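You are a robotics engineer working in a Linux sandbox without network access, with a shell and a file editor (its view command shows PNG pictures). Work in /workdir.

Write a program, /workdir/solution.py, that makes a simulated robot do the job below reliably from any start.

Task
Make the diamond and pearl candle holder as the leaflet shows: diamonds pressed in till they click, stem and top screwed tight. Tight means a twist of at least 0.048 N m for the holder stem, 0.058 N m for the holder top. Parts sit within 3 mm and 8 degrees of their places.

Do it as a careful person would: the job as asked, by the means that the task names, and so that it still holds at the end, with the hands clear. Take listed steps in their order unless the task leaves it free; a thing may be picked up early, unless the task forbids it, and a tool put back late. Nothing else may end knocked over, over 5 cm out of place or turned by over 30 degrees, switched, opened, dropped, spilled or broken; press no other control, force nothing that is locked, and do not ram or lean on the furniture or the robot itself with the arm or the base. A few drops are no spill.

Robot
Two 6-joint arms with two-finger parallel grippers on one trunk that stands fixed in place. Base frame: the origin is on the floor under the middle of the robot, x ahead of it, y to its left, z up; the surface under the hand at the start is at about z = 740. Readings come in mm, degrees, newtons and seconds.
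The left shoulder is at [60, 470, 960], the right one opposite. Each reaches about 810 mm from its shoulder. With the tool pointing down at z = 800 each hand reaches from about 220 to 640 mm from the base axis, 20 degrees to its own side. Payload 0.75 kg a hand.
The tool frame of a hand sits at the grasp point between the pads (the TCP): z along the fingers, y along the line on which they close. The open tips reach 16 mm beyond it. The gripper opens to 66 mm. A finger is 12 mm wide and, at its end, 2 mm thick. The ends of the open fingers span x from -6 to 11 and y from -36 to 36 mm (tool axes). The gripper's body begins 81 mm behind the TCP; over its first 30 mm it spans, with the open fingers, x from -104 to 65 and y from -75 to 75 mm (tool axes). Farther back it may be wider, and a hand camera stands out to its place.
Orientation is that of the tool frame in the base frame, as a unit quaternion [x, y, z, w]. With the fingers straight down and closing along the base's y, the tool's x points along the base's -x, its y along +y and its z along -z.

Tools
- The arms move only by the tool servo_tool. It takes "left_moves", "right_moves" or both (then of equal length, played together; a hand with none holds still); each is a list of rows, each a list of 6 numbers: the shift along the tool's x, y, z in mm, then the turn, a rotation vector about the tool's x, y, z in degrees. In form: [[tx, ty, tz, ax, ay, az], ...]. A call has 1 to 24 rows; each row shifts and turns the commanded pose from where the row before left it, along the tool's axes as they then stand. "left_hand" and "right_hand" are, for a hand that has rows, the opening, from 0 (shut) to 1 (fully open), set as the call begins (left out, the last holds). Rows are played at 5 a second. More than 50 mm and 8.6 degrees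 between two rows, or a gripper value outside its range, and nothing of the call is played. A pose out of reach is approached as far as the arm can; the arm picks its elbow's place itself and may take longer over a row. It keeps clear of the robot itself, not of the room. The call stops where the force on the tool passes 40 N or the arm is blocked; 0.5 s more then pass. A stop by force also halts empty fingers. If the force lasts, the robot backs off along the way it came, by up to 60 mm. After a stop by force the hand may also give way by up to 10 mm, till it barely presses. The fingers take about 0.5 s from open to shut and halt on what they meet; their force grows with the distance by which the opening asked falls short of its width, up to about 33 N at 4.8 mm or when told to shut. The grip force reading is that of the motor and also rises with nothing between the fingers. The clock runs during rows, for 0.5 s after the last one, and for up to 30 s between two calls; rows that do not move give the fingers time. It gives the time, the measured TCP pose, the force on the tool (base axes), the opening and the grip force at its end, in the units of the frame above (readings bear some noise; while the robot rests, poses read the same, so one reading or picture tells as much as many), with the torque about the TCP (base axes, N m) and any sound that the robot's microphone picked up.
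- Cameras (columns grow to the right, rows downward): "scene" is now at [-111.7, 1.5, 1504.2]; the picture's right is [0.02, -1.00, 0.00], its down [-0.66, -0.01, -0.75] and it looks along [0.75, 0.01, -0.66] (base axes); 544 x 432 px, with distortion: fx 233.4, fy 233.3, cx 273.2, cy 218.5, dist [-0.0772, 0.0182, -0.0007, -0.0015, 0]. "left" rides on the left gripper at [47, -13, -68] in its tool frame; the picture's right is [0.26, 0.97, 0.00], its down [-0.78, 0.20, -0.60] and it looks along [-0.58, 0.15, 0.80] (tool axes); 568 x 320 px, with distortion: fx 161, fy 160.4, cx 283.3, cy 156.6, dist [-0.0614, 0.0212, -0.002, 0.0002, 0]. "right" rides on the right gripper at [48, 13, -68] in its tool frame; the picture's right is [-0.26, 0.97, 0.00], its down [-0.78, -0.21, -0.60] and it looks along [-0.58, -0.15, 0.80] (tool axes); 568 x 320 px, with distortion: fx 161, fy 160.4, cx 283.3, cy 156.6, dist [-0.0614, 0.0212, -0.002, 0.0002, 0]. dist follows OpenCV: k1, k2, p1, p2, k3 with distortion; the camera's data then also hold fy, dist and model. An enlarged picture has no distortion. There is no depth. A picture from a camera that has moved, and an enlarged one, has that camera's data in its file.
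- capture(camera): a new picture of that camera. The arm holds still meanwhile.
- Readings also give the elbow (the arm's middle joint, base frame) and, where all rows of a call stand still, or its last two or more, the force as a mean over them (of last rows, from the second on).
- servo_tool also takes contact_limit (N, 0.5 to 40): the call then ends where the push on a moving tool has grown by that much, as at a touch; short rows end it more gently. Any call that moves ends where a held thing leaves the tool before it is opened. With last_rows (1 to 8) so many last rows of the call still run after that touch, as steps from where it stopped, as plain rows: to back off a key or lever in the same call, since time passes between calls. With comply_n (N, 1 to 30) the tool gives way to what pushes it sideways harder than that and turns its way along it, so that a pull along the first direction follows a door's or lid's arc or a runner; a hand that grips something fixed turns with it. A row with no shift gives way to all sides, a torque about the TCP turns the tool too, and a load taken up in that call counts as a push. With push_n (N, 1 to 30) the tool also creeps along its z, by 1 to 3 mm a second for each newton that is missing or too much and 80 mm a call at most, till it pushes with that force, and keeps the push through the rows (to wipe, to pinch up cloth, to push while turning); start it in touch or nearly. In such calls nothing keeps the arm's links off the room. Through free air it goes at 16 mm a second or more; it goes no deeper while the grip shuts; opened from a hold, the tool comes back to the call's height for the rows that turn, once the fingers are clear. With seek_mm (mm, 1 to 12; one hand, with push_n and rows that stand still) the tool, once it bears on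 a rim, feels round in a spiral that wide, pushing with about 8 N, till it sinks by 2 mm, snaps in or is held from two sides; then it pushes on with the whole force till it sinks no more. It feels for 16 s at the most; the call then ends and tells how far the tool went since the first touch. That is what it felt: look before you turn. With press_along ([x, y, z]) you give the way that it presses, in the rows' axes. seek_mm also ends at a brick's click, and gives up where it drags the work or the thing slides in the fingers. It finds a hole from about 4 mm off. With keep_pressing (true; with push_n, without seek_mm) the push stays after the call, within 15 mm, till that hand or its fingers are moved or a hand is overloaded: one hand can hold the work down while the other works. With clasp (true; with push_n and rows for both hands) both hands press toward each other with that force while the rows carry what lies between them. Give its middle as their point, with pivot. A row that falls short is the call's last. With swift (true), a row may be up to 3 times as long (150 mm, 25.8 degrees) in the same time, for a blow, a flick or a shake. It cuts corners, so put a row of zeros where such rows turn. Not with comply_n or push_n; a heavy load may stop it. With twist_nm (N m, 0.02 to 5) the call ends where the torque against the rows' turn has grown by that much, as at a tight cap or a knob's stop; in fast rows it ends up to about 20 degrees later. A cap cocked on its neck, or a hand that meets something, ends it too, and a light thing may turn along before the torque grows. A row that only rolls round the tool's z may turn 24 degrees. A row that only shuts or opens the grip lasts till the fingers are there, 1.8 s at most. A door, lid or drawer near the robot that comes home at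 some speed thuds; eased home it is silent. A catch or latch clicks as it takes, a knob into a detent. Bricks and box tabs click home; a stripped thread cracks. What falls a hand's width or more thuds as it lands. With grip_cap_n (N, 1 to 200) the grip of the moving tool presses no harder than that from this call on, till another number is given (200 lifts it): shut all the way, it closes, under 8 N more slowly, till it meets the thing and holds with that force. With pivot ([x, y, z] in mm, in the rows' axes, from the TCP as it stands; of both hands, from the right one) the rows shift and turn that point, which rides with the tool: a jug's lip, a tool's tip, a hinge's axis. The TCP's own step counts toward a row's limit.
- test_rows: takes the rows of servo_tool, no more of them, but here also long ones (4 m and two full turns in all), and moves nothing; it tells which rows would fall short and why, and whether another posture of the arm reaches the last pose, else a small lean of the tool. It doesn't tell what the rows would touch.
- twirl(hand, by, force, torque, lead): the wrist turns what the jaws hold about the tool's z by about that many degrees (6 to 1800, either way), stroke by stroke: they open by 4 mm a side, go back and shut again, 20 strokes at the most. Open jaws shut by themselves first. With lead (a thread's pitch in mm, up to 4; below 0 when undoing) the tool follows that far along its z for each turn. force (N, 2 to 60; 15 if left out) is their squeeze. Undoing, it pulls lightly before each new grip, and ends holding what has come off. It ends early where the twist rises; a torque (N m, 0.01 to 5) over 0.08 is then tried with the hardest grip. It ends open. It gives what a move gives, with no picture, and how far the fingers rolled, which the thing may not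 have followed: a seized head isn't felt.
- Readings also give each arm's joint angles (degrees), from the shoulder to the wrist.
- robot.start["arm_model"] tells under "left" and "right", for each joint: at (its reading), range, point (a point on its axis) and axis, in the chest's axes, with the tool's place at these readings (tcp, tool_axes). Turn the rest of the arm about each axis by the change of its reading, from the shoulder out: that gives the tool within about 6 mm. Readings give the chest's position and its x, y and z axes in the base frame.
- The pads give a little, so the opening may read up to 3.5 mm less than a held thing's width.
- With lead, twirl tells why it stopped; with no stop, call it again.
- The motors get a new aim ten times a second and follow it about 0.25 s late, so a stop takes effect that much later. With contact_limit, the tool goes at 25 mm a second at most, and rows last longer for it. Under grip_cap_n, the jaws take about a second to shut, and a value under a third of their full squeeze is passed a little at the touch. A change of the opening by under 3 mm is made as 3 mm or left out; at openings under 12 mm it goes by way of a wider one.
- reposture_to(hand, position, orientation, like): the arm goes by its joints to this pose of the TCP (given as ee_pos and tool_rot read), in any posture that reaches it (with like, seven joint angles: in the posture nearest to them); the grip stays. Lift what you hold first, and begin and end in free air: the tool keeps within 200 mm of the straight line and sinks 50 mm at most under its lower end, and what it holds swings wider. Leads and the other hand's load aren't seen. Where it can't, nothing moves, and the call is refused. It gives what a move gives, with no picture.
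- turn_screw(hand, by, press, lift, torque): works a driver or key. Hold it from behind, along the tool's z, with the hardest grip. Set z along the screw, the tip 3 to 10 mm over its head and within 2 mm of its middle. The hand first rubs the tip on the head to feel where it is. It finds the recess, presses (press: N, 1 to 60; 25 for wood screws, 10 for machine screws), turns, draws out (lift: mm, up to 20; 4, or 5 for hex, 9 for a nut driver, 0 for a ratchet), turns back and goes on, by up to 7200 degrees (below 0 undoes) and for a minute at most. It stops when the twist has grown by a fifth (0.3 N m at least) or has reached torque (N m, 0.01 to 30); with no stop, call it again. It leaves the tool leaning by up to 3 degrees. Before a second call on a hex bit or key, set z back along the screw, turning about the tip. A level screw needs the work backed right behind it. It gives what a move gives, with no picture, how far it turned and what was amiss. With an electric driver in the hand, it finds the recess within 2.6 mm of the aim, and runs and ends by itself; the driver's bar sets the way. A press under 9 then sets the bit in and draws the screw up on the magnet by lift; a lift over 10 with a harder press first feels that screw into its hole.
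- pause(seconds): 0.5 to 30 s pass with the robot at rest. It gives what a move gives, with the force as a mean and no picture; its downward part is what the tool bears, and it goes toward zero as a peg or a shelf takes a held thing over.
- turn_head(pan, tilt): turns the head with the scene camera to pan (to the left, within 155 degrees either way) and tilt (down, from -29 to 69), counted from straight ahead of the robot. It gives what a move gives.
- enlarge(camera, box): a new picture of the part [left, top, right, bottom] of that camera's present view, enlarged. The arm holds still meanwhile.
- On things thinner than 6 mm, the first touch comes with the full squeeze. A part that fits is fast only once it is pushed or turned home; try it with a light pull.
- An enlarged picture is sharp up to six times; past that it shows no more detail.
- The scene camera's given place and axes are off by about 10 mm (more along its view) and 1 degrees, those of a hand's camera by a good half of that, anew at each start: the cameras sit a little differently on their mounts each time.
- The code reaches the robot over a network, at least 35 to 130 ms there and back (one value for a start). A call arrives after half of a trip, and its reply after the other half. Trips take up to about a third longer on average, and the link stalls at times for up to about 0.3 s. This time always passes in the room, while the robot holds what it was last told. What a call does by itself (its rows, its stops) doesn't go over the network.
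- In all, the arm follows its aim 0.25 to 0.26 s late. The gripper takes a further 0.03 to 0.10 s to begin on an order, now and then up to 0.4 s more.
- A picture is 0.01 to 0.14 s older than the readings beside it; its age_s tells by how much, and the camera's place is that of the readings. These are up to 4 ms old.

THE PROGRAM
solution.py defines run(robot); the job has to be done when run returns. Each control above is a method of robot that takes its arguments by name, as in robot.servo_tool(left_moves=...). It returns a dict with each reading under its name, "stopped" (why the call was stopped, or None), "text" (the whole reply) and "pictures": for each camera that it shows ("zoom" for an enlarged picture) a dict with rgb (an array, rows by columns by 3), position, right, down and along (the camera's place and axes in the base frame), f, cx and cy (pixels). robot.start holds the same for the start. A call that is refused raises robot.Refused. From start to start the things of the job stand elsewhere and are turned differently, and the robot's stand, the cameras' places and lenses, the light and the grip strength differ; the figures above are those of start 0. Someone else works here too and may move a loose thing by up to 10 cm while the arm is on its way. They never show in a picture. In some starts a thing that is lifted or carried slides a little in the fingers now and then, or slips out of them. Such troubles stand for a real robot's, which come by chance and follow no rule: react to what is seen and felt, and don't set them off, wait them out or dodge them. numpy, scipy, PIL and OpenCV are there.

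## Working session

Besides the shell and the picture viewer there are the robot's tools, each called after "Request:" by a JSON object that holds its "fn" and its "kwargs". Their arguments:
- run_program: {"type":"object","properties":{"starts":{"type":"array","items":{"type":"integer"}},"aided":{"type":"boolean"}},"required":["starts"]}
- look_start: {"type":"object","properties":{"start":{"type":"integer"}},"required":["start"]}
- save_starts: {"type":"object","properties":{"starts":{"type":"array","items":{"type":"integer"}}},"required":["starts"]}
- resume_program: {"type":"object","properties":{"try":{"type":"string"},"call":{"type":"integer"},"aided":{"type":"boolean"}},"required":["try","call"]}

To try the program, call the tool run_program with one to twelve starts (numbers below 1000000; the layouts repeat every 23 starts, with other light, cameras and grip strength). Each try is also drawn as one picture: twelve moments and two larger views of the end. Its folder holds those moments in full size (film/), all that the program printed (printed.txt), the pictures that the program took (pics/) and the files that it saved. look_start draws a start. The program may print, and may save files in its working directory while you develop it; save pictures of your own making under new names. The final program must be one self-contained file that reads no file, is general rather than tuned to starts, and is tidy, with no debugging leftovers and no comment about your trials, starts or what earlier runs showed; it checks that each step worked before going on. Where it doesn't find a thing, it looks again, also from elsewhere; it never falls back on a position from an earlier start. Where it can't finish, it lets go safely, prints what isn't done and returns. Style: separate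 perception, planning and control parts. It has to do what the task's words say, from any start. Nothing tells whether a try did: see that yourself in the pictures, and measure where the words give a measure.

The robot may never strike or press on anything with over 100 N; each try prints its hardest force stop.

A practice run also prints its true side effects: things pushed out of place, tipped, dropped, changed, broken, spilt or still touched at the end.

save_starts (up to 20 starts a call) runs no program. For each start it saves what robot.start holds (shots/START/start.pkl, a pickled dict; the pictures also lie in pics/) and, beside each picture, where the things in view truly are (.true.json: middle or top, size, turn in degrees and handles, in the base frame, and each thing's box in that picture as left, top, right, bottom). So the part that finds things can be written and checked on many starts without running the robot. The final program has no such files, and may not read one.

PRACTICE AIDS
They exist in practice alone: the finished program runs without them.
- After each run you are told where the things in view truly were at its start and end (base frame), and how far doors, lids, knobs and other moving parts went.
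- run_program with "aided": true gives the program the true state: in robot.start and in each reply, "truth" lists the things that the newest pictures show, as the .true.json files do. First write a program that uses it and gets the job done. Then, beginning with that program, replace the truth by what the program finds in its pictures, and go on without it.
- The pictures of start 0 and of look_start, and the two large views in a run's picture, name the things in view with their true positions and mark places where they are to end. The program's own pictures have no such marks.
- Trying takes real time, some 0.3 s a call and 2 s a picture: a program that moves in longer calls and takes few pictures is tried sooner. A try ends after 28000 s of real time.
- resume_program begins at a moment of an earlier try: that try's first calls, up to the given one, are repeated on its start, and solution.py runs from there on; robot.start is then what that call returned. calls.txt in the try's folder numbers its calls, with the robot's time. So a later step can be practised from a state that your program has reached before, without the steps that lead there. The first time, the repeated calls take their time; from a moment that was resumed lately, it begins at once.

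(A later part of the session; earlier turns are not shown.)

```bash
cd /workdir && cat src/22_parts.py; ls dev
```

```text
# ======================================================================================
# The things of the job
# ======================================================================================


@dataclass(eq=False)
class Stand:
    name: str
    half: tuple

    @cached_property
    def shape(self):
        x, y, z = self.half
        return Shape([box((-x, x), (-y, y), (0, 2 * z))], contrast=1, spacing=4.0)

    def solid(self, T):
        return Solid(shifted(T, Z * self.half[2]), self.half)


DIAMOND_STAND = Stand("diamond stand", (84.65, 79.65, 7.5))
PEARL_STAND = Stand("pearl stand", (99.6, 99.6, 6.0))
STANDS = (DIAMOND_STAND, PEARL_STAND)
STAND_HOLES = box((-55, -5, 5, 55), (-52, 0, 52), (15,))  # of the diamond stand, whichever way round it is


@dataclass(eq=False)
class Kind:
    """A kind of part: a body of revolution whose z axis points up in the finished holder."""

    name: str
    shape: Shape
    bulk: list
    rests: tuple  # tilts of its axis in which it stays on a table
    leans: tuple  # other tilts in which it may be found
    width: float  # the opening that the fingers read when they hold it
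    grips: tuple  # where to hold it, best first: a height on its axis and a depth along the tool's z
    slant: float  # how far the hand may lean to mount it
    squeeze: float = 200.0
    hue: str = ""
    two_ended: bool = False
    ball: bool = False

    @cached_property
    def spheres(self):
        return np.vstack([solid.spheres() for solid in self.bulk])

    @cached_property
    def radius(self):
        return float((np.linalg.norm(self.spheres[:, :3], axis=1) + self.spheres[:, 3]).max())

    def height(self, tilt):
        """Of its origin over the plane on which it lies with that tilt."""
        return float((self.spheres[:, 3] - self.spheres[:, :3] @ heading(0, tilt)).max())

    def orientations(self, step):
        """Ways in which it may lie, so close together that its far end moves by about `step` between them."""
        if self is FOOT:
            return [rotation(Z * spin) for spin in np.arange(0, 60, math.degrees(step / RING))]
        steps = 2 * np.pi * self.radius / step
        return [turn_onto(Z, heading(azimuth, tilt)) for tilt in self.rests + self.leans
                for azimuth in np.linspace(0, 360, 1 + int(steps * heading(0, tilt)[0]), False)]


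RING = 31.0
SOCKETS = circle(RING, 0, 6)[:, :2]
DIAMOND_PROFILE = np.array([(5.5, 9.85), (9.7, 7.3), (11, 4.5), (11, -2.85), (7.95, -6.5), (3.75, -11)])
CROWN = 10.5  # a little over the top of a diamond that has yet to be pressed in
PEARL_PROFILE = [(12 * math.cos(a), 12 * math.sin(a)) for a in np.linspace(-1.03, 1.03, 11)]

FOOT = Kind(
    "holder foot",
    Shape([lathe([(47.2, 0), (50.35, 4), (47.1, 8)], 48)],
          [Rim(r, 17.5, 1, tuple(c)) for c in SOCKETS for r in (8.75, 6.45)] + [Rim(8.8, 17.5, 1), Rim(5.7, 17.5, 1)],
          spacing=1.5),
    [rod(50, 0, 8)] + [rod(8.8, 7, 17.5, centre=c) for c in [(0, 0), *SOCKETS]],
    rests=(0,), leans=(), width=16.6, grips=(), slant=0)
DIAMOND = Kind(
    "diamond",
    Shape([lathe(DIAMOND_PROFILE, 10), lathe([(3.5, -11), (3.5, -16.4), (2.9, -17)], 16)],
          [Rim(2.9, -17, -1), Rim(5.3, 9.85, 1)], spacing=0.7, quiet=2.5),
    [rod(10.6, -9.4, 9.9, 8.5), rod(3.5, -17, -8)],
    rests=(63, 90, 180), leans=(0, 30, 115, 140), width=20.0, grips=((0.8, 8), (0.8, 10), (0.8, 11.5)), slant=34,
    ball=True)
PEG_GRIP = (-14.5, 12.5, 6.0)  # height, depth and width of the grip on a diamond that lies with its peg up
SET_DIAMOND = replace(DIAMOND, shape=Shape([lathe(DIAMOND_PROFILE[:-1] * [0.98, 1], 24)]))  # whatever its spin
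STEM = Kind(
    "holder stem",
    Shape([lathe([(9.05, -37), (9.05, -27.1)], 24), lathe([(3.9, -27.1), (3.9, 43.5), (2.9, 44.5)], 16)],
          [Rim(9.05, -27.1, 1), Rim(2.9, 44.5, 1)], spacing=1.0),
    [rod(3.9, -44.5, 44.5), rod(9, -37, -27)],
    rests=(94,), leans=(0, 9, 80, 105), width=6.7, grips=((24, 8), (24, 12), (10, 12.5)), slant=66)
WHITE_PEARL = Kind(
    "white pearl",
    Shape([lathe(PEARL_PROFILE)], [Rim(5.8, 10.3 * face, face, inset=0.5) for face in (1, -1)], spacing=0.8),
    [rod(11.7, -10.3, 10.3, 9)],
    rests=(0, 67, 90), leans=(22, 45), width=21.8, grips=((0, 8), (0, 10), (0, 11.5)), slant=32, hue="cream",
    two_ended=True, ball=True)
PINK_PEARL = replace(WHITE_PEARL, name="pink pearl", hue="pink")
PEARLS = (WHITE_PEARL, PINK_PEARL)
TOP = Kind(
    "holder top",
    Shape([lathe([(23, -3.7), (23, 23.5)], 40)],
          [Rim(23, 23.5, 1), Rim(20.6, 23.5, 1), Rim(21, -4.5, 1), Rim(26.4, -6, 1), Rim(8.2, -10.7, 1),
           Rim(4.25, -10.7, 1)]),
    [rod(8.3, -24, -7), rod(26.4, -7, -3.7), rod(23, -4, 24)],
    rests=(0, 45, 97, 180), leans=(20, 65), width=45.1, grips=((14, 6), (14, 10), (10, 10)), slant=30, squeeze=15)
BAND = Kind(
    "pearl band",
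    Shape([lathe([(25.8, -6.5), (28.3, -4.5), (28.3, 4.5), (25.8, 6.5)], 40)],
          [Rim(23.7, 6.5, 1), Rim(23.7, -6.5, 1), Rim(23.7, 6.5, -1), Rim(23.7, -6.5, -1)]),
    [rod(28.3, -6.7, 6.7, bore=23.7)],
    rests=(0,), leans=(10, 20, 30, 90), width=55.9, grips=((0, 9), (0, 10.5), (0, 12)), slant=22, squeeze=12,
    hue="cream", two_ended=True)
CANDLE = Kind(
    "candle",
    Shape([lathe([(17.2, -19.75), (18, -19), (18, 19), (17.2, 19.75)], 40), lathe([(1.5, 21), (4, 26), (0.6, 35)], 12)],
          [Rim(17.2, 19.75, 1), Rim(17.2, -19.75, -1)], spacing=1.0),
    [rod(18, -19.75, 19.75), rod(4, 19, 35)],
    rests=(0, 90), leans=(20, 45, 70, 110), width=34.8, grips=((16, 12), (8, 10), (0, 10)), slant=22, squeeze=12,
    hue="purple")


@dataclass(eq=False)
class Part:
    kind: Kind
    T: np.ndarray

    @property
    def position(self):
        return self.T[:3, 3]

    @property
    def axis(self):
        return self.T[:3, 2]

    def moved(self, T):
        return Part(self.kind, T @ self.T)

    def solids(self, padding=0.0):
        return [solid.moved(self.T, padding) for solid in self.kind.bulk]

    def spheres(self):
        return np.c_[transform(self.T, self.kind.spheres[:, :3]), self.kind.spheres[:, 3]]

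    def lowest(self):
        spheres = self.spheres()
        return float((spheres[:, 2] - spheres[:, 3]).min())

    def outline(self, margin=0.0):
        """Points whose convex hull holds the part."""
        spheres = self.spheres()
        return np.vstack([spheres[:, :3] + way * (spheres[:, 3:] + margin) for way in (X, Y, Z, -X, -Y, -Z)])


@dataclass(eq=False)
class Seat(Part):
    """A part's place in the foot's frame."""

    mouth: float  # height at which the part's lower end first meets the holder
    proud: float  # how far above its place the part is let go

    @property
    def entry(self):
        """How far above its place the part first meets the holder."""
        return self.mouth + self.kind.height(0) - self.T[2, 3]


DIAMOND_SEATS = [Seat(DIAMOND, pose(position=(*centre, 26.5)), 17.5, 1.3) for centre in SOCKETS]
STEM_SEAT, *PEARL_SEATS, TOP_SEAT, BAND_SEAT, CANDLE_SEAT = (
    Seat(kind, pose(position=Z * height), mouth, proud) for kind, height, mouth, proud in (
        (STEM, 54.2, 17.5, 3.8),
        (WHITE_PEARL, 38.0, 99.0, 1.5),
        (PINK_PEARL, 59.0, 99.0, 1.5),
        (WHITE_PEARL, 80.0, 99.0, 1.5),
        (TOP, 114.0, 99.0, 3.7),
        (BAND, 117.0, 138.0, 1.5),
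        (CANDLE, 129.75, 138.0, 1.2),
    ))
SEATS = [*DIAMOND_SEATS, STEM_SEAT, *PEARL_SEATS, TOP_SEAT, BAND_SEAT, CANDLE_SEAT]  # in the leaflet's order


@dataclass
class Thread:
    """How a part is screwed on."""

    running: np.ndarray  # where its origin lies in the tool's frame while it is run home
    tightening: np.ndarray  # and while it is tightened, for which the stem is held by its collar
    width: float  # the opening that the fingers read in that second grip
    gap: float  # the opening between strokes
    squeeze: float
    push: float  # keeps the foot from turning along
    snug: float  # the twist, in N m, at which its tightening goes over to small steps


THREADS = {
    STEM: Thread(np.array([PAD_MIDDLE, 0, 21]), np.array([4.0, 0, -17.5]), 16.6, 24, 200, 12, 0.07),
    TOP: Thread(np.array([0.0, 0, 21]), np.array([0.0, 0, 21]), 45.1, 60, 20, 10, 0.09),
}
PITCH = 1.25
# Twists at the wrist, in N m: of a part that has run home, the least that counts as tight, and the one aimed at.
# The last two allow for the wrist's own friction on top of what the task asks.
SEATED, TIGHT, FIRM = 0.05, 0.11, 0.15


@dataclass
class Scene:
    """What is known to be on the table."""

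    stands: dict
    walls: list
    foot: Part = None
    displaced: bool = False  # the foot has been found in a new place, and it is not yet known which way round
    mounted: dict = field(default_factory=dict)  # for each seat that is taken, how far its part has yet to go down
    loose: list = field(default_factory=list)
    pegs: list = field(default_factory=list)
    dismissed: list = field(default_factory=list)  # parts that a closer look did not bear out
    misses: list = field(default_factory=list)  # tool poses of grasps that have failed

    def fittings(self):
        """The mounted parts, in the foot's frame."""
        return [Part(seat.kind, shifted(seat.T, Z * max(proud, 0))) for seat, proud in self.mounted.items()]

    def holder(self):
        return [self.foot] + [part.moved(self.foot.T) for part in self.fittings()] if self.foot else []

    def solids(self, without=(), padding=3.0):
        parts = [part for part in self.loose if part not in without]
        holder = [] if self.foot in without else self.holder()
        return (self.walls + self.pegs + [stand.solid(T) for stand, T in self.stands.items()]
                + [solid for part in parts for solid in part.solids(padding)]
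                + [solid for part in holder for solid in part.solids()])

    def level(self, point):
        """Height of the table or stand under a point."""
        tops = [TABLE + 2 * stand.half[2] for stand, T in self.stands.items()
                if np.all(np.abs(transform(inverse(T), point)[:2]) < stand.half[:2])]
        return max(tops, default=TABLE)

    def room(self, points, without=()):
        """How far some points are from the nearest thing."""
        return np.min([solid.distance(points) for solid in self.solids(without)], axis=0)

    def ruled_out(self, part):
        """Whether what seems a loose part is a mounted one, or has been looked at or reached for in vain before."""
        phantoms = [other.position for other in self.dismissed if other.kind is part.kind]
        phantoms += [other.position for other in self.holder() if other.kind.ball]
        return (any(math.dist(place, part.position) < 12 for place in phantoms)
                or sum(math.dist(T[:3, 3], part.position) < 30 for T in self.misses) > 2)

    def misses_like(self, T):
        steps = [difference(T, other) for other in self.misses]
        return sum(np.linalg.norm(step[:3]) < 25 and np.linalg.norm(step[3:]) < 15 for step in steps)

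    def place(self, seat):
        return transform(self.foot.T, seat.position)

    def occupy(self, seat):
        self.mounted[seat] = seat.proud if seat.kind in THREADS else 0.0

    def taken_seats(self, kind):
        return [seat for seat in self.mounted if seat.kind is kind]

    def free_seats(self, kind):
        return [seat for seat in SEATS if seat.kind is kind and seat not in self.mounted]


build.sh
cal.py
cam.py
cases.py
data.py
devlib.py
devrun.py
e1.py
e10.py
e11.py
e12.py
e13.py
e14.py
e15.py
e16.py
e17.py
e18.py
e19.py
e2.py
e20.py
e21.py
e22.py
e23.py
e24.py
e25.py
e3.py
e4.py
e5.py
e6.py
e7.py
e8.py
e9.py
ev.py
ex.py
f.sh
final.py
final_046.py
final_051.py
fit2.py
fit3.py
fit4.py
fit5.py
fitcal.py
jlog.py
kin.py
lib.py
mk.sh
plot.py
servo.py
src_029
src_034
src_036
src_037
src_039
src_041
src_043
src_047
src_051
sub.py
t1.py
t10.py
t11.py
t12.py
t13.py
t14.py
t15.py
t16.py
t17.py
t18.py
t19.py
t2.py
t20.py
t21.py
t22.py
t23.py
t25.py
t26.py
t27.py
t28.py
t29.py
t3.py
t30.py
t31.py
t32.py
t33.py
t34.py
t35.py
t36.py
t37.py
t38.py
t39.py
t4.py
t40.py
t41.py
t42.py
t43.py
t44.py
t45.py
t46.py
t47.py
t48.py
t49.py
t5.py
t50.py
t51.py
t52.py
t53.py
t54.py
t55.py
t56.py
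t57.py
t58.py
t59.py
t6.py
t60.py
t61.py
t62.py
t63.py
t64.py
t65.py
t66.py
t67.py
t68.py
t69.py
t7.py
t8.py
t9.py
tile.py
track.py
x36.py
x38.py
x39.py
x40.py
x41.py
xb.sh
xlib.py
yb.sh
```

```bash
cd /workdir; grep -n capture runs/052_start80/calls.txt | tr '\n' ';' ; echo; ls runs/052_start80/pics | sed -n 1,12p; cat dev/devrun.py; cat dev/devlib.py; cat dev/lib.py
```

```text
6:6 8.7 s capture;66:66 143.3 s capture;136:136 262.1 s capture;179:179 337.9 s capture;235:235 468.6 s capture;301:301 582.2 s capture;333:333 633.1 s capture;364:364 680.1 s capture;386:386 712.7 s capture;438:438 809.5 s capture;487:487 900.3 s capture;510:510 935.5 s capture;560:560 1029.5 s capture;585:585 1071.4 s capture;608:608 1105.6 s capture;655:655 1191.6 s capture;715:715 1309.8 s capture;837:837 1552.1 s capture;979:979 1839.7 s capture;1181:1181 2289.1 s capture;1242:1242 2401.5 s capture;
000_left.json
000_left.png
000_right.json
000_right.png
000_scene.json
000_scene.png
007_scene.json
007_scene.png
008_zoom.json
008_zoom.png
009_zoom.json
009_zoom.png


# ---------------- development wrapper
import os as _os, io as _io, traceback as _tb
_R=None; _n=[0]; _t0=_time.process_time(); _w0=_time.time()
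def P(*a):
    global _out
    if _out is None: _out=open('o.txt','w')
    print('[%d]'%(_R.n+_R.base) if _R else '',*a,file=_out,flush=True)
_NAMES={'holder foot':'holder foot','white pearl':'large white pearl','pink pearl':'large pink pearl','pearl band':'pearl band','candle':'votive candle','diamond':'large diamond','holder stem':'holder stem','holder top':'holder top'}
_OFF={'holder foot':-9,'diamond':3.6,'candle':-7.6}
def _truth(part,T):
    c=T[:3,3]-T[:3,2]*_OFF.get(part.kind.name,0); o=[t for t in _R.fresh or [] if t['name']==_NAMES[part.kind.name]]
    if not o: return ''
    t=min(o,key=lambda t:np.linalg.norm(np.array(t['centre'])-c))
    return 'err %s truetilt %s'%((c-np.array(t['centre'])).round(1),t['tilt'])+(' yawerr %.0f'%wrap(azimuth_of(T[:3,0])-t['yaw'],60) if part.kind is FOOT else '')
def _draw(name,views,shape,T,T0=None):
    ims=[]
    for v in views:
        im=cv2.resize(v.rgb[...,::-1],None,fx=1,fy=1)
        for U,c in((T0,(0,0,255)),(T,(0,255,0))):
            if U is None: continue
            for u in visible_contour(v,shape,U).pixels[::2]: cv2.circle(im,tuple(np.rint(u*16).astype(int)),10,c,-1,cv2.LINE_AA,4)
        ims.append(im)
    _os.makedirs('fits',exist_ok=True); cv2.imwrite('fits/%04d_%s.jpg'%(_R.n+_R.base,name.split()[0]),np.hstack(ims))
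def trace_fit(name,fit,part,views,frame=np.eye(4)):
    T=frame@fit.T
    P(name,'sup %.2f n %d'%(fit.support,fit.count),'at',T[:3,3].round(1),'tilt %.0f'%angle_between(T[:3,2],Z),'moved',(fit.T[:3,3]-part.position).round(1),'%.0f deg'%angle_between(fit.T[:3,2],part.axis),_truth(part,T))
    _draw(name,views,part.kind.shape,T)
    _os.makedirs('cases',exist_ok=True)
    _dump((name,fit,Part(part.kind,part.T.copy()),views,_J.scene,_R.fresh,[a.held for a in _J.rig.arms]),'cases/%04d_%s.pkl'%(_R.n+_R.base,name.split()[0]),True)
def trace_trouble(t): P('TROUBLE',t,'' if isinstance(t,Trouble) else _tb.format_exc())
def trace_view(v):
    _os.makedirs('fits',exist_ok=True); cv2.imwrite('fits/%04d_map.jpg'%(_R.n+_R.base),v.rgb[...,::-1])
    _os.makedirs('cases',exist_ok=True); _dump((v,_J.scene,_R.whole if v.camera=='scene' else _R.fresh),'cases/%04d_map.pkl'%(_R.n+_R.base),True)
def trace_truth(name,arm,T,point=(0,0,0)):
    P(name,'miss',arm.miss(T,point).round(1),'F',_R.readings[arm.side+'_force'],'gap',arm.gap,_R.readings['stopped'] or '')
def trace_turn(name,arm,reply):
    extra=''
    if _R.truth is not None:
        _R.capture(camera='scene'); t={u['name']:u for u in _R.fresh}; f=t.get('holder foot')
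        extra=' '.join('%s %s yaw %.0f t%s'%(k[7:],t[k]['centre'],wrap(t[k]['yaw']-(f['yaw'] if f and k!='holder foot' else 0)),t[k]['tilt']) for k in('holder foot','holder stem','holder top') if k in t and t[k]['centre'][0]<430)
    P(name,arm.pose[:3,3].round(1),'F',reply[arm.side+'_force'],'Mz',reply[arm.side+'_wrist_torque'][2],'gap',arm.gap,(reply['stopped'] or '')[:60],extra)
def _singletons():
    d={('g',k):v for k,v in globals().items() if isinstance(v,(type,Kind,Stand))and getattr(v,'__module__',None)==Kind.__module__}
    d.update({('seat',i):s for i,s in enumerate(SEATS)}); d['robot']=_R; d['refused']=getattr(_R,'Refused',None) or 'none'; return d
class _Pk(_pickle.Pickler):
    def persistent_id(s,o): return s.ids.get(id(o))
    def reducer_override(s,o):
        if isinstance(o,Search): return (type(None),())
        if isinstance(o,View):
            st={k:v for k,v in o.__dict__.items() if k not in('gray','gradient','grain','sharpness')}
            st['rgb']=None if not s.rgb else ('png',cv2.imencode('.png',o.rgb)[1].tobytes()); return (object.__new__,(View,),st)
        return NotImplemented
class _Un(_pickle.Unpickler):
    def persistent_load(s,k): return _singletons()[k]
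def _dump(o,f,rgb=False):
    with open(f,'wb') as h: p=_Pk(h); p.ids={id(v):k for k,v in _singletons().items()}; p.rgb=rgb; p.dump(o)
def trace_step(job):
    if job.attempts: return
    k=len(job.to_do()); P('=== STEP',14-k,job.to_do()[0].name,'t %.0f cpu %.0f wall %.0f'%(_R.time,_time.process_time()-_t0,_time.time()-_w0))
    _dump((job,_R.n+_R.base,_R.readings),'step%02d.pkl'%(14-k))
class Logged2(Logged):
    base=0; fresh=None; whole=None
    def __getattr__(s,name):
        call=Logged.__getattr__(s,name)
        def f(**kw):
            r=call(**kw)
            if name in('capture','enlarge'): s.fresh=r.get('truth')
            else: s.readings=r
            if name=='capture': s.whole=r.get('truth')
            return r
        return f
_run=run
def run(robot):
    global _R,_J
    _R=Logged2(robot); _R.readings=robot.start
    if RESUME and robot.start.get('time',1)>0:
        _J,_R.base,_=_Un(open('/workdir/runs/'+RESUME,'rb')).load()
    else: _J=Job(_R)
    try: _J.run()
    except Exception: P(_tb.format_exc()); raise
    P('END t %.0f cpu %.0f wall %.0f'%(_R.time,_time.process_time()-_t0,_time.time()-_w0),'left',len(_J.to_do()),'unheard',_J.unheard)
import pickle as _pickle, time as _time
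np.set_printoptions(precision=2,suppress=True,linewidth=200)
DOWN=np.diag([-1.,1,-1])
def ori(yaw=0,pitch=0,roll=0): return rotation([0,0,yaw])@DOWN@rotation([0,pitch,0])@rotation([roll,0,0])
_out=None
def P(*a):
    global _out
    if _out is None: _out=open('o.txt','w')
    print(*a,file=_out,flush=True)
def trace(*a): P(*a)
def _strip(r):
    r=dict(r); r['pictures']={k:{a:b for a,b in p.items() if a!='rgb'} for k,p in (r.get('pictures') or {}).items()}; return r
class Logged:
    def __init__(s,robot):
        s._r=robot; s.start=robot.start; s.Refused=robot.Refused; s._f=open('log.pks','wb'); s.n=0; s.last=robot.start; s.truth=robot.start.get('truth'); s.time=0
        _pickle.dump(('start',{},_strip(robot.start)),s._f)
    def __getattr__(s,name):
        def call(**kw):
            s.n+=1
            try: r=getattr(s._r,name)(**kw)
            except s.Refused as e:
                _pickle.dump((name,kw,str(e)),s._f); s._f.flush(); raise
            _pickle.dump((name,kw,_strip(r)),s._f); s._f.flush(); s.last=r; s.time=r.get('time',s.time)
            if r.get('truth') is not None: s.truth=r['truth']
            return r
        return call
# offline access to the sources
import glob,json,pickle,sys,os,time
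exec(''.join(open(f).read() for f in sorted(glob.glob('/workdir/src/*.py'))),globals())
np.set_printoptions(precision=2,suppress=True,linewidth=200)
def trace(*a): pass
def picture(png):
    d=json.load(open(png[:-4]+'.json')); d['rgb']=cv2.imread(png)[...,::-1].copy(); return d
def old_views(run,h):
    L=pickle.load(open(f'/workdir/runs/{run}/log.pkl','rb')); out=[]; last={}
    fs=sorted(glob.glob(f'/workdir/runs/{run}/pics/*.png')); fs=[f for f in fs if '/000_' not in f]; i=0
    for n,kw,r,c in L:
        if 'left_ee_pos' in r: last=r
        if n in('capture','enlarge'):
            f=fs[i]; i+=1
            if kw['camera']==h: out.append(View(picture(f),h,np.array(last[h+'_ee_pos']),np.array(last[h+'_joint angles'])[Kinematics.JOINTS],last[h+'_finger_gap']))
    st=dict(L[0][2]); st['pictures']={k:picture(f'/workdir/runs/{run}/pics/000_{k}.png') for k in('left','right','scene')}
    return st,out
def draw(view,items,scale=1):
    im=cv2.resize(view.rgb[...,::-1],None,fx=scale,fy=scale,interpolation=cv2.INTER_CUBIC)
    for px,c in items:
        for u in px:
            if np.all(np.abs(u)<1e4): cv2.circle(im,tuple(np.rint(((u+.5)*scale-.5)*16).astype(int)),10,c,-1,cv2.LINE_AA,4)
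    return im
def sheet(ims,cols,out='/tmp/t.png',labels=None):
    h=max(i.shape[0] for i in ims); w=max(i.shape[1] for i in ims); S=np.zeros((h*-(-len(ims)//cols),w*cols,3),np.uint8)
    for k,i in enumerate(ims):
        y,x=k//cols*h,k%cols*w; S[y:y+i.shape[0],x:x+i.shape[1]]=i
        if labels: cv2.putText(S,str(labels[k]),(x+2,y+12),0,.42,(0,255,255),1,cv2.LINE_AA)
    cv2.imwrite(out,S)
def load_log(run):
    out=[]; f=open(f'/workdir/runs/{run}/log.pks','rb')
    while 1:
        try: out.append(pickle.load(f))
        except EOFError: return out
def full_log(run):
    L=load_log(run); fs=[f for f in sorted(glob.glob(f'/workdir/runs/{run}/pics/*.png'),key=lambda f:int(os.path.basename(f).split('_')[0])) if '/000_' not in f]; k=0
    for i,(n,kw,r) in enumerate(L):
        if isinstance(r,str): continue
        for c,p in r['pictures'].items():
            if i==0: p['file']=f'/workdir/runs/{run}/pics/000_{c}.png'
            elif k<len(fs): p['file']=fs[k]; k+=1
    return L
def with_rgb(r):
    r=dict(r); r['pictures']={k:dict(p,rgb=cv2.imread(p['file'])[...,::-1].copy()) for k,p in r['pictures'].items()}; return r
def run_views(run):
    L=full_log(run); st=with_rgb(L[0][2]); last=st; out=[]
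    for i,(n,kw,r) in enumerate(L):
        if isinstance(r,str): continue
        if 'left_ee_pos' in r: last=r
        if n in('capture','enlarge'):
            h=kw['camera']; p=list(with_rgb(r)['pictures'].values())[0]
            v=View(p,h) if h=='scene' else View(p,h,np.array(last[h+'_ee_pos']),np.array(last[h+'_joint angles'])[Kinematics.JOINTS],last[h+'_finger_gap'])
            v.i=i; v.zoomed=n=='enlarge'; v.truth=r.get('truth'); v.file=p['file']; out.append(v)
    return st,out
from scipy.optimize import least_squares
DS=Shape([box((-84.65,84.65),(-79.65,79.65),(0,15))],contrast=1,spacing=4); PS=Shape([box((-99.6,99.6),(-99.6,99.6),(0,12))],contrast=1,spacing=4)
def calibrated(run):
    st,vs=run_views(run); C=Calibration(st); tr=[v for v in vs if v.camera=='scene'][0].truth+st['truth']; mk={}
    for h,n,S in(('left','diamond stand',DS),('right','pearl stand',PS)):
        t=[t for t in tr if t['name']==n][0]; m=mk[h]=C.add_landmark(flat_pose(*t['centre'][:2],t['yaw']+90),(.3,.3,.3))
        for v in vs:
            if v.camera==h and not v.zoomed:
                C.place(v); D=C.doubt(v,m); T=C.landmark(m); sd=np.sqrt(np.trace(D[3:,3:]))
                f=fit_shape([v],S,T,D*9,[r for r in(40,25,15,8,4) if r<5*sd]+[3,2,1.5]); f=fit_shape([v],S,f.T,(5,5,5,20,20,20),(2,1.5))
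                if f.support>.45 and f.count>50: C.add(v,m,f)
    for v in vs: C.place(v)
    return C,vs,tr,mk
def score(v,S,T,hidden=None):
    c=visible_contour(v,S,T,hidden)
    return np.log1p(edge_strength(v,c.pixels[None],c.normals[None],c.contrast[None])/2).sum(),len(c)
def tune(make,p,items,doubt,rounds=3,span=1.,reaches=(1.5,1,.6,.5),hidden=None,fixed=()):
    # items: [views,T]
    p=dict(p)
    for it in range(rounds):
        S=make(**p)
        for i in items: f=fit_shape(i[0],S,i[1],doubt,reaches,hidden); i[1]=f.T; i[2:]=[f.support]
        for k in p:
            if k in fixed: continue
            g=np.linspace(-span,span,11); sc=[]
            for d in g:
                S=make(**{**p,k:p[k]+d}); a=np.sum([score(v,S,i[1],hidden) for i in items for v in i[0]],0); sc.append(a[0]/a[1])
            p[k]=round(p[k]+g[np.argmax(sc)],2)
        span*=.55; print(p,round(max(sc),3),'support',np.mean([i[2] for i in items]).round(2),flush=True)
    return p
def state_views(run,pkl):
    # views of a run, placed with the calibration saved in a state file
    d=pickle.load(open('/workdir/runs/'+pkl,'rb')); L=load_log(run)
    st=dict(L[0][2]); st['arm_model']=d['model']; st['pictures']={k:dict(p,rgb=np.zeros((432,544,3) if k=='scene' else (320,568,3),np.uint8)) for k,p in d['pics'].items()}
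    C=Calibration(st); C.mounts=d['mounts']
    for k,v in d['cal'].items():
        if k in C.unknowns: C.unknowns[k].value=v
    fs=[f for f in sorted(glob.glob(f'/workdir/runs/{run}/pics/*.png'),key=lambda f:int(os.path.basename(f).split('_')[0]))]
    n=sum(1 for a,kw,r in L[1:] if not isinstance(r,str) and r['pictures']); fs=fs[-n:]; out=[]; last=st; k=0
    for i,(a,kw,r) in enumerate(L):
        if isinstance(r,str) or i==0: continue
        if 'left_ee_pos' in r: last=r
        if r['pictures']:
            f=fs[k]; k+=1; h=kw['camera']; p=dict(list(r['pictures'].values())[0],rgb=cv2.imread(f)[...,::-1].copy())
            v=View(p,h) if h=='scene' else View(p,h,np.array(last[h+'_ee_pos']),np.array(last[h+'_joint angles'])[Kinematics.JOINTS],last[h+'_finger_gap'])
            v.i=i; v.zoomed=a=='enlarge'; v.truth=r.get('truth'); v.file=f; v.n=int(os.path.basename(f).split('_')[0]); out.append(C.place(v))
    return C,out
```

```bash
cd /workdir && cat dev/tile.py; awk '$1>=290 && $1<=440' runs/052_start80/calls.txt | awk '{printf "%s:%s ",$1,substr($4,1,3)}'; echo; ls runs/052_start80/pics/*.png | sed 's/.*\///' | sort -n | awk -F_ '$1>=295 && $1<=445' | tr '\n' ' '
```

```text
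import sys,cv2,numpy as np
# usage: tile.py out cols scale files...
out,cols,sc=sys.argv[1],int(sys.argv[2]),float(sys.argv[3])
fs=sys.argv[4:]
ims=[cv2.imread(f) for f in fs]
ims=[cv2.resize(i,None,fx=sc,fy=sc,interpolation=cv2.INTER_AREA if sc<1 else cv2.INTER_CUBIC) for i in ims]
H=max(i.shape[0] for i in ims);W=max(i.shape[1] for i in ims)
rows=(len(ims)+cols-1)//cols
o=np.zeros((rows*H,cols*W,3),np.uint8)
for k,(i,f) in enumerate(zip(ims,fs)):
    cv2.putText(i,f.split('/')[-1][:-4],(3,12),0,0.4,(0,255,255),1)
    o[k//cols*H:k//cols*H+i.shape[0],k%cols*W:k%cols*W+i.shape[1]]=i
cv2.imwrite(out,o)
290:ser 291:ser 292:ser 293:ser 294:ser 295:ser 296:ser 297:ser 298:ser 299:ser 300:ser 301:cap 302:enl 303:enl 304:enl 305:enl 306:enl 307:enl 308:enl 309:enl 310:ser 311:enl 312:ser 313:enl 314:ser 315:enl 316:ser 317:ser 318:ser 319:ser 320:ser 321:enl 322:ser 323:enl 324:ser 325:ser 326:ser 327:ser 328:ser 329:ser 330:ser 331:ser 332:ser 333:cap 334:enl 335:enl 336:enl 337:enl 338:enl 339:enl 340:enl 341:enl 342:ser 343:enl 344:ser 345:enl 346:ser 347:enl 348:ser 349:ser 350:ser 351:ser 352:ser 353:enl 354:ser 355:enl 356:ser 357:ser 358:ser 359:ser 360:ser 361:ser 362:ser 363:ser 364:cap 365:enl 366:enl 367:enl 368:enl 369:enl 370:enl 371:enl 372:enl 373:ser 374:enl 375:ser 376:enl 377:ser 378:enl 379:ser 380:enl 381:ser 382:enl 383:rep 384:ser 385:ser 386:cap 387:enl 388:enl 389:enl 390:enl 391:enl 392:enl 393:enl 394:enl 395:ser 396:enl 397:ser 398:enl 399:ser 400:enl 401:ser 402:enl 403:ser 404:enl 405:ser 406:enl 407:ser 408:enl 409:ser 410:enl 411:ser 412:enl 413:ser 414:enl 415:ser 416:enl 417:ser 418:enl 419:ser 420:enl 421:ser 422:enl 423:ser 424:enl 425:ser 426:ser 427:enl 428:ser 429:enl 430:ser 431:ser 432:ser 433:ser 434:ser 435:rep 436:ser 437:ser 438:cap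 439:enl 440:enl 
299_zoom.png 308_zoom.png 310_zoom.png 312_zoom.png 314_zoom.png 317_zoom.png 324_zoom.png 326_zoom.png 343_scene.png 344_zoom.png 345_zoom.png 346_zoom.png 347_zoom.png 348_zoom.png 349_zoom.png 350_zoom.png 351_zoom.png 353_zoom.png 355_zoom.png 357_zoom.png 364_zoom.png 366_zoom.png 376_scene.png 377_zoom.png 378_zoom.png 379_zoom.png 380_zoom.png 381_zoom.png 382_zoom.png 383_zoom.png 384_zoom.png 386_zoom.png 388_zoom.png 390_zoom.png 396_zoom.png 398_zoom.png 408_scene.png 409_zoom.png 410_zoom.png 411_zoom.png 412_zoom.png 413_zoom.png 414_zoom.png 415_zoom.png 416_zoom.png 418_zoom.png 420_zoom.png 422_zoom.png 424_zoom.png 426_zoom.png 430_scene.png 431_zoom.png 432_zoom.png 433_zoom.png 434_zoom.png 435_zoom.png 436_zoom.png 437_zoom.png 438_zoom.png 440_zoom.png 442_zoom.png 444_zoom.png 
```

```bash
cd /workdir/runs/052_start80/pics && python3 ../../../dev/tile.py /tmp/a.png 3 0.8 418_zoom.png 420_zoom.png 422_zoom.png 424_zoom.png 426_zoom.png 440_zoom.png 442_zoom.png 444_zoom.png 446_zoom.png 448_zoom.png 450_zoom.png 452_zoom.png
```

```text
(no output)
```

View /tmp/a.png

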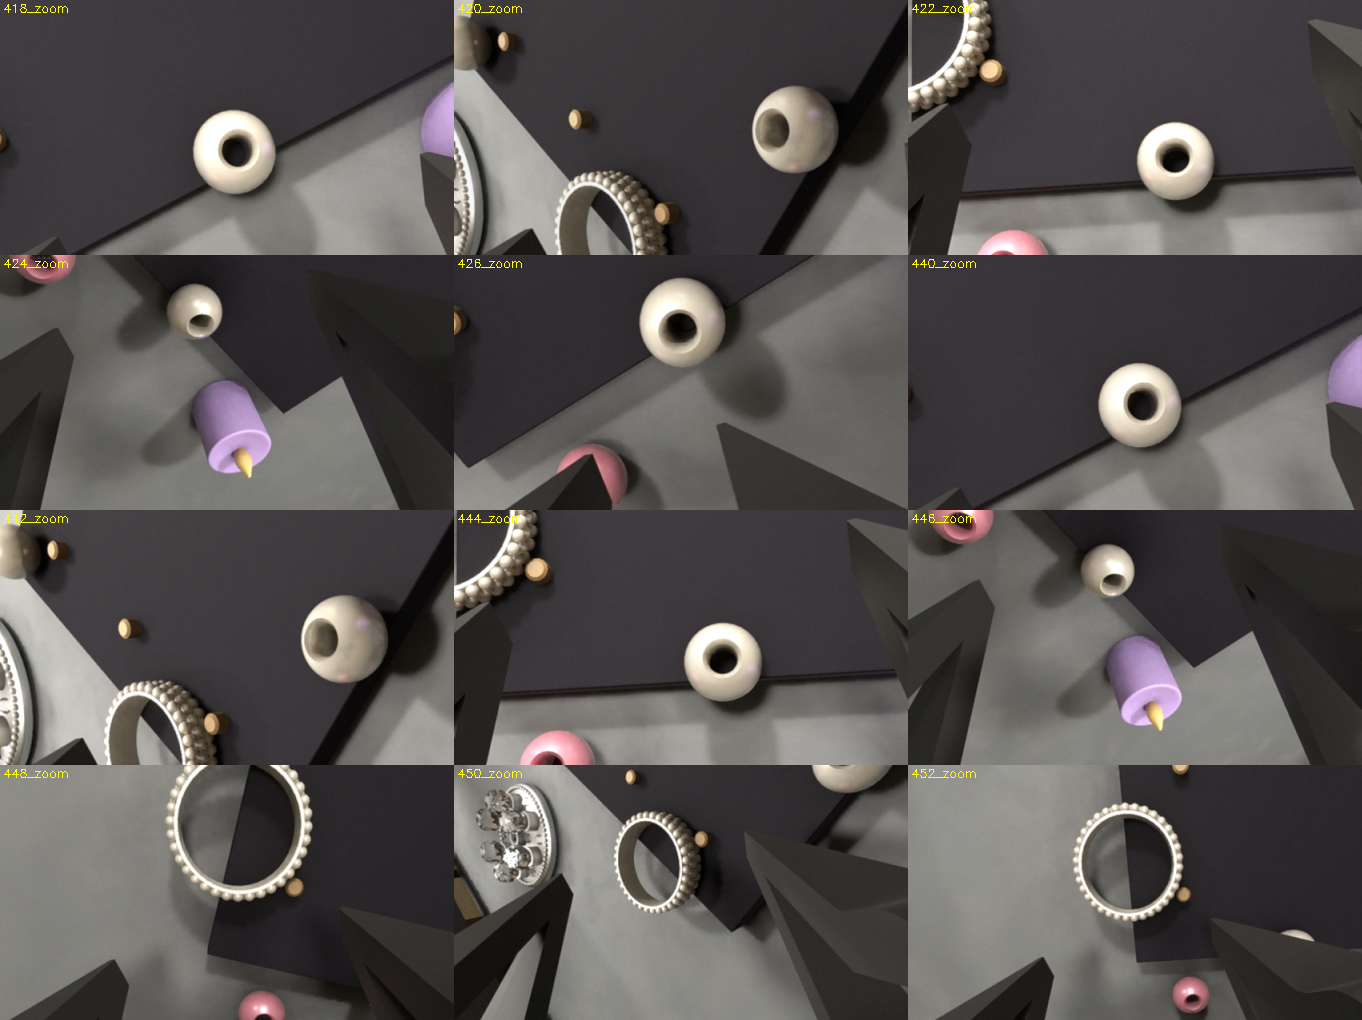

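```bash
cd /workdir/runs/052_start80/pics && python3 ../../../dev/tile.py /tmp/a.png 2 1.3 413_zoom.png 415_zoom.png; cd /workdir; cat dev/data.py | head -60; cat dev/cases.py; cat dev/t64.py
```

```text
exec(open('/workdir/dev/lib.py').read())
def closeups(starts=(0,8,13,12,18,11)):
    out=[]
    for s in starts:
        C,vs=state_views(f'028_start{s}',f'028_start{s}/c.pkl'); by={v.i:v for v in vs}
        items=pickle.load(open(f'/workdir/runs/028_start{s}/items.pkl','rb')); groups={}
        for n,t in items: groups.setdefault((t['name'],tuple(t['centre'])),[t,[]])[1].append(by[n])
        out+=[(s,t,v) for t,v in groups.values()]
    return out
def square(v,c,r,size=220):
    p=v.project(np.array(c,float)); k=v.scale(np.array(c,float))*r*2/size
    M=np.array([[k,0,p[0]-k*size/2],[0,k,p[1]-k*size/2]])
    return cv2.warpAffine(v.rgb[...,::-1],M,(size,size),flags=cv2.INTER_CUBIC|cv2.WARP_INVERSE_MAP)
def mosaics():
    out=[]
    for run in sorted(glob.glob('/workdir/runs/027_*'))+sorted(glob.glob('/workdir/runs/028_*')):
        run=os.path.basename(run); st,vs=run_views(run); vs=[v for v in vs if v.camera=='scene']
        k=[i for i,v in enumerate(vs) if not v.zoomed][0]; m=overhead(vs[k],vs[k+1:k+9]); m.truth=vs[k].truth; m.run=run; out.append(m)
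    return out
exec(open('/workdir/dev/lib.py').read())
import __main__
def _singletons():
    d={('g',k):v for k,v in globals().items() if isinstance(v,(type,Kind,Stand))}
    d.update({('seat',i):s for i,s in enumerate(SEATS)}); d['robot']=None; return d
class _Un(pickle.Unpickler):
    def persistent_load(s,k): return _singletons().get(k)
    def find_class(s,m,n): return globals()[n] if n in globals() and not m.startswith(('numpy','builtins','copyreg')) else super().find_class(m,n)
def fix(v):
    if isinstance(v.rgb,tuple): v.rgb=cv2.imdecode(np.frombuffer(v.rgb[1],np.uint8),1)
    return v
def case(f):
    c=_Un(open(f,'rb')).load()
    for v in ([c[0]] if isinstance(c[0],View) else c[3]): fix(v)
    for sc in c:
        if isinstance(sc,Scene) and isinstance(sc.mounted,list): sc.mounted={k:0.0 for k in sc.mounted}
    return c
def cases(pattern):
    for f in sorted(glob.glob('/workdir/runs/'+pattern)): yield f.split('runs/')[1].replace('/cases/',' ').replace('_start',' s')[:-4],case(f)
NAMES={'holder foot':'holder foot','white pearl':'large white pearl','pink pearl':'large pink pearl','pearl band':'pearl band','candle':'votive candle','diamond':'large diamond','holder stem':'holder stem','holder top':'holder top'}
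OFFS={'holder foot':-9,'diamond':3.6,'candle':-7.6}
def err(kind,T,truth):
    c=T[:3,3]-T[:3,2]*OFFS.get(kind.name,0); o=[t for t in truth or [] if t['name']==NAMES[kind.name]]
    if not o: return np.full(4,np.nan)
    t=min(o,key=lambda t:np.linalg.norm(np.array(t['centre'])-c)); tilt=angle_between(T[:3,2],Z); d=tilt-t['tilt']
    if kind.two_ended: d=min(d,180-tilt-t['tilt'],key=abs)
    return np.r_[c-t['centre'],wrap(azimuth_of(T[:3,0])-t['yaw'],60) if kind is FOOT else d]
def crop(v,c,r,items=(),size=260):
    p=v.project(np.array(c,float)); k=v.scale(np.array(c,float))*r*2/size
    M=np.array([[k,0,p[0]-k*size/2],[0,k,p[1]-k*size/2]]); im=cv2.warpAffine(v.rgb[...,::-1],M,(size,size),flags=cv2.INTER_CUBIC|cv2.WARP_INVERSE_MAP)
    for px,col in items:
        for u in (px-M[:,2])/k: cv2.circle(im,tuple(np.rint(u*16).astype(int)),12,col,-1,cv2.LINE_AA,4)
    return im
# grasp choice with and without the body's berth
exec(open('/workdir/dev/cases.py').read())
import sys
np.set_printoptions(precision=0,suppress=True,linewidth=200)
def berth_of(arm,g,solids):
    sp=hand_spheres(arm.side,round(g.gap)); b=sp[sp[:,2]<-45]
    return min(clearance(b,shifted(g.tool,g.back*s),solids) for s in(0,.5,1))
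for f in [f for p in sys.argv[1:] for f in sorted(glob.glob('/workdir/runs/'+p))]:
    job,n0,_=_Un(open(f,'rb')).load(); scene=job.scene
    if not scene.stands or not job.to_do(): continue
    kind=job.to_do()[0]
    parts=sorted([p for p in scene.loose if p.kind is kind],key=lambda p:p.position[0])[:1]
    for part in parts:
        out=[]
        for B in (0.0,15.0):
            BERTH=B; t=time.time(); res=None
            for plan in (plan_grasp,plan_any_grasp):
                for arm in job.rig.arms_for(part.position):
                    c,g=plan(arm,part,scene)
                    if g is not None: res=(plan.__name__,arm,c,g); break
                if res: break
            out.append((res,time.time()-t))
        (a,ta),(b,tb)=out
        if a is None or b is None: print(f[-22:],kind.name,'none',a is None,b is None); continue
        same=np.abs(a[3].tool-b[3].tool).max()<1e-6
        d=lambda r:'%s %s c%.0f tilt %.0f held %.0f berth %.0f'%(r[0][5:],r[1].side,r[2],angle_between(r[3].tool[:3,2],-Z),angle_between(r[3].held.axis,-Z),berth_of(r[1],r[3],scene.solids([part],0)))
        print(f[-22:-4],kind.name,part.position,d(a),'%.0fs %.0fs'%(ta,tb),'' if same else '-> '+d(b),flush=True)
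```

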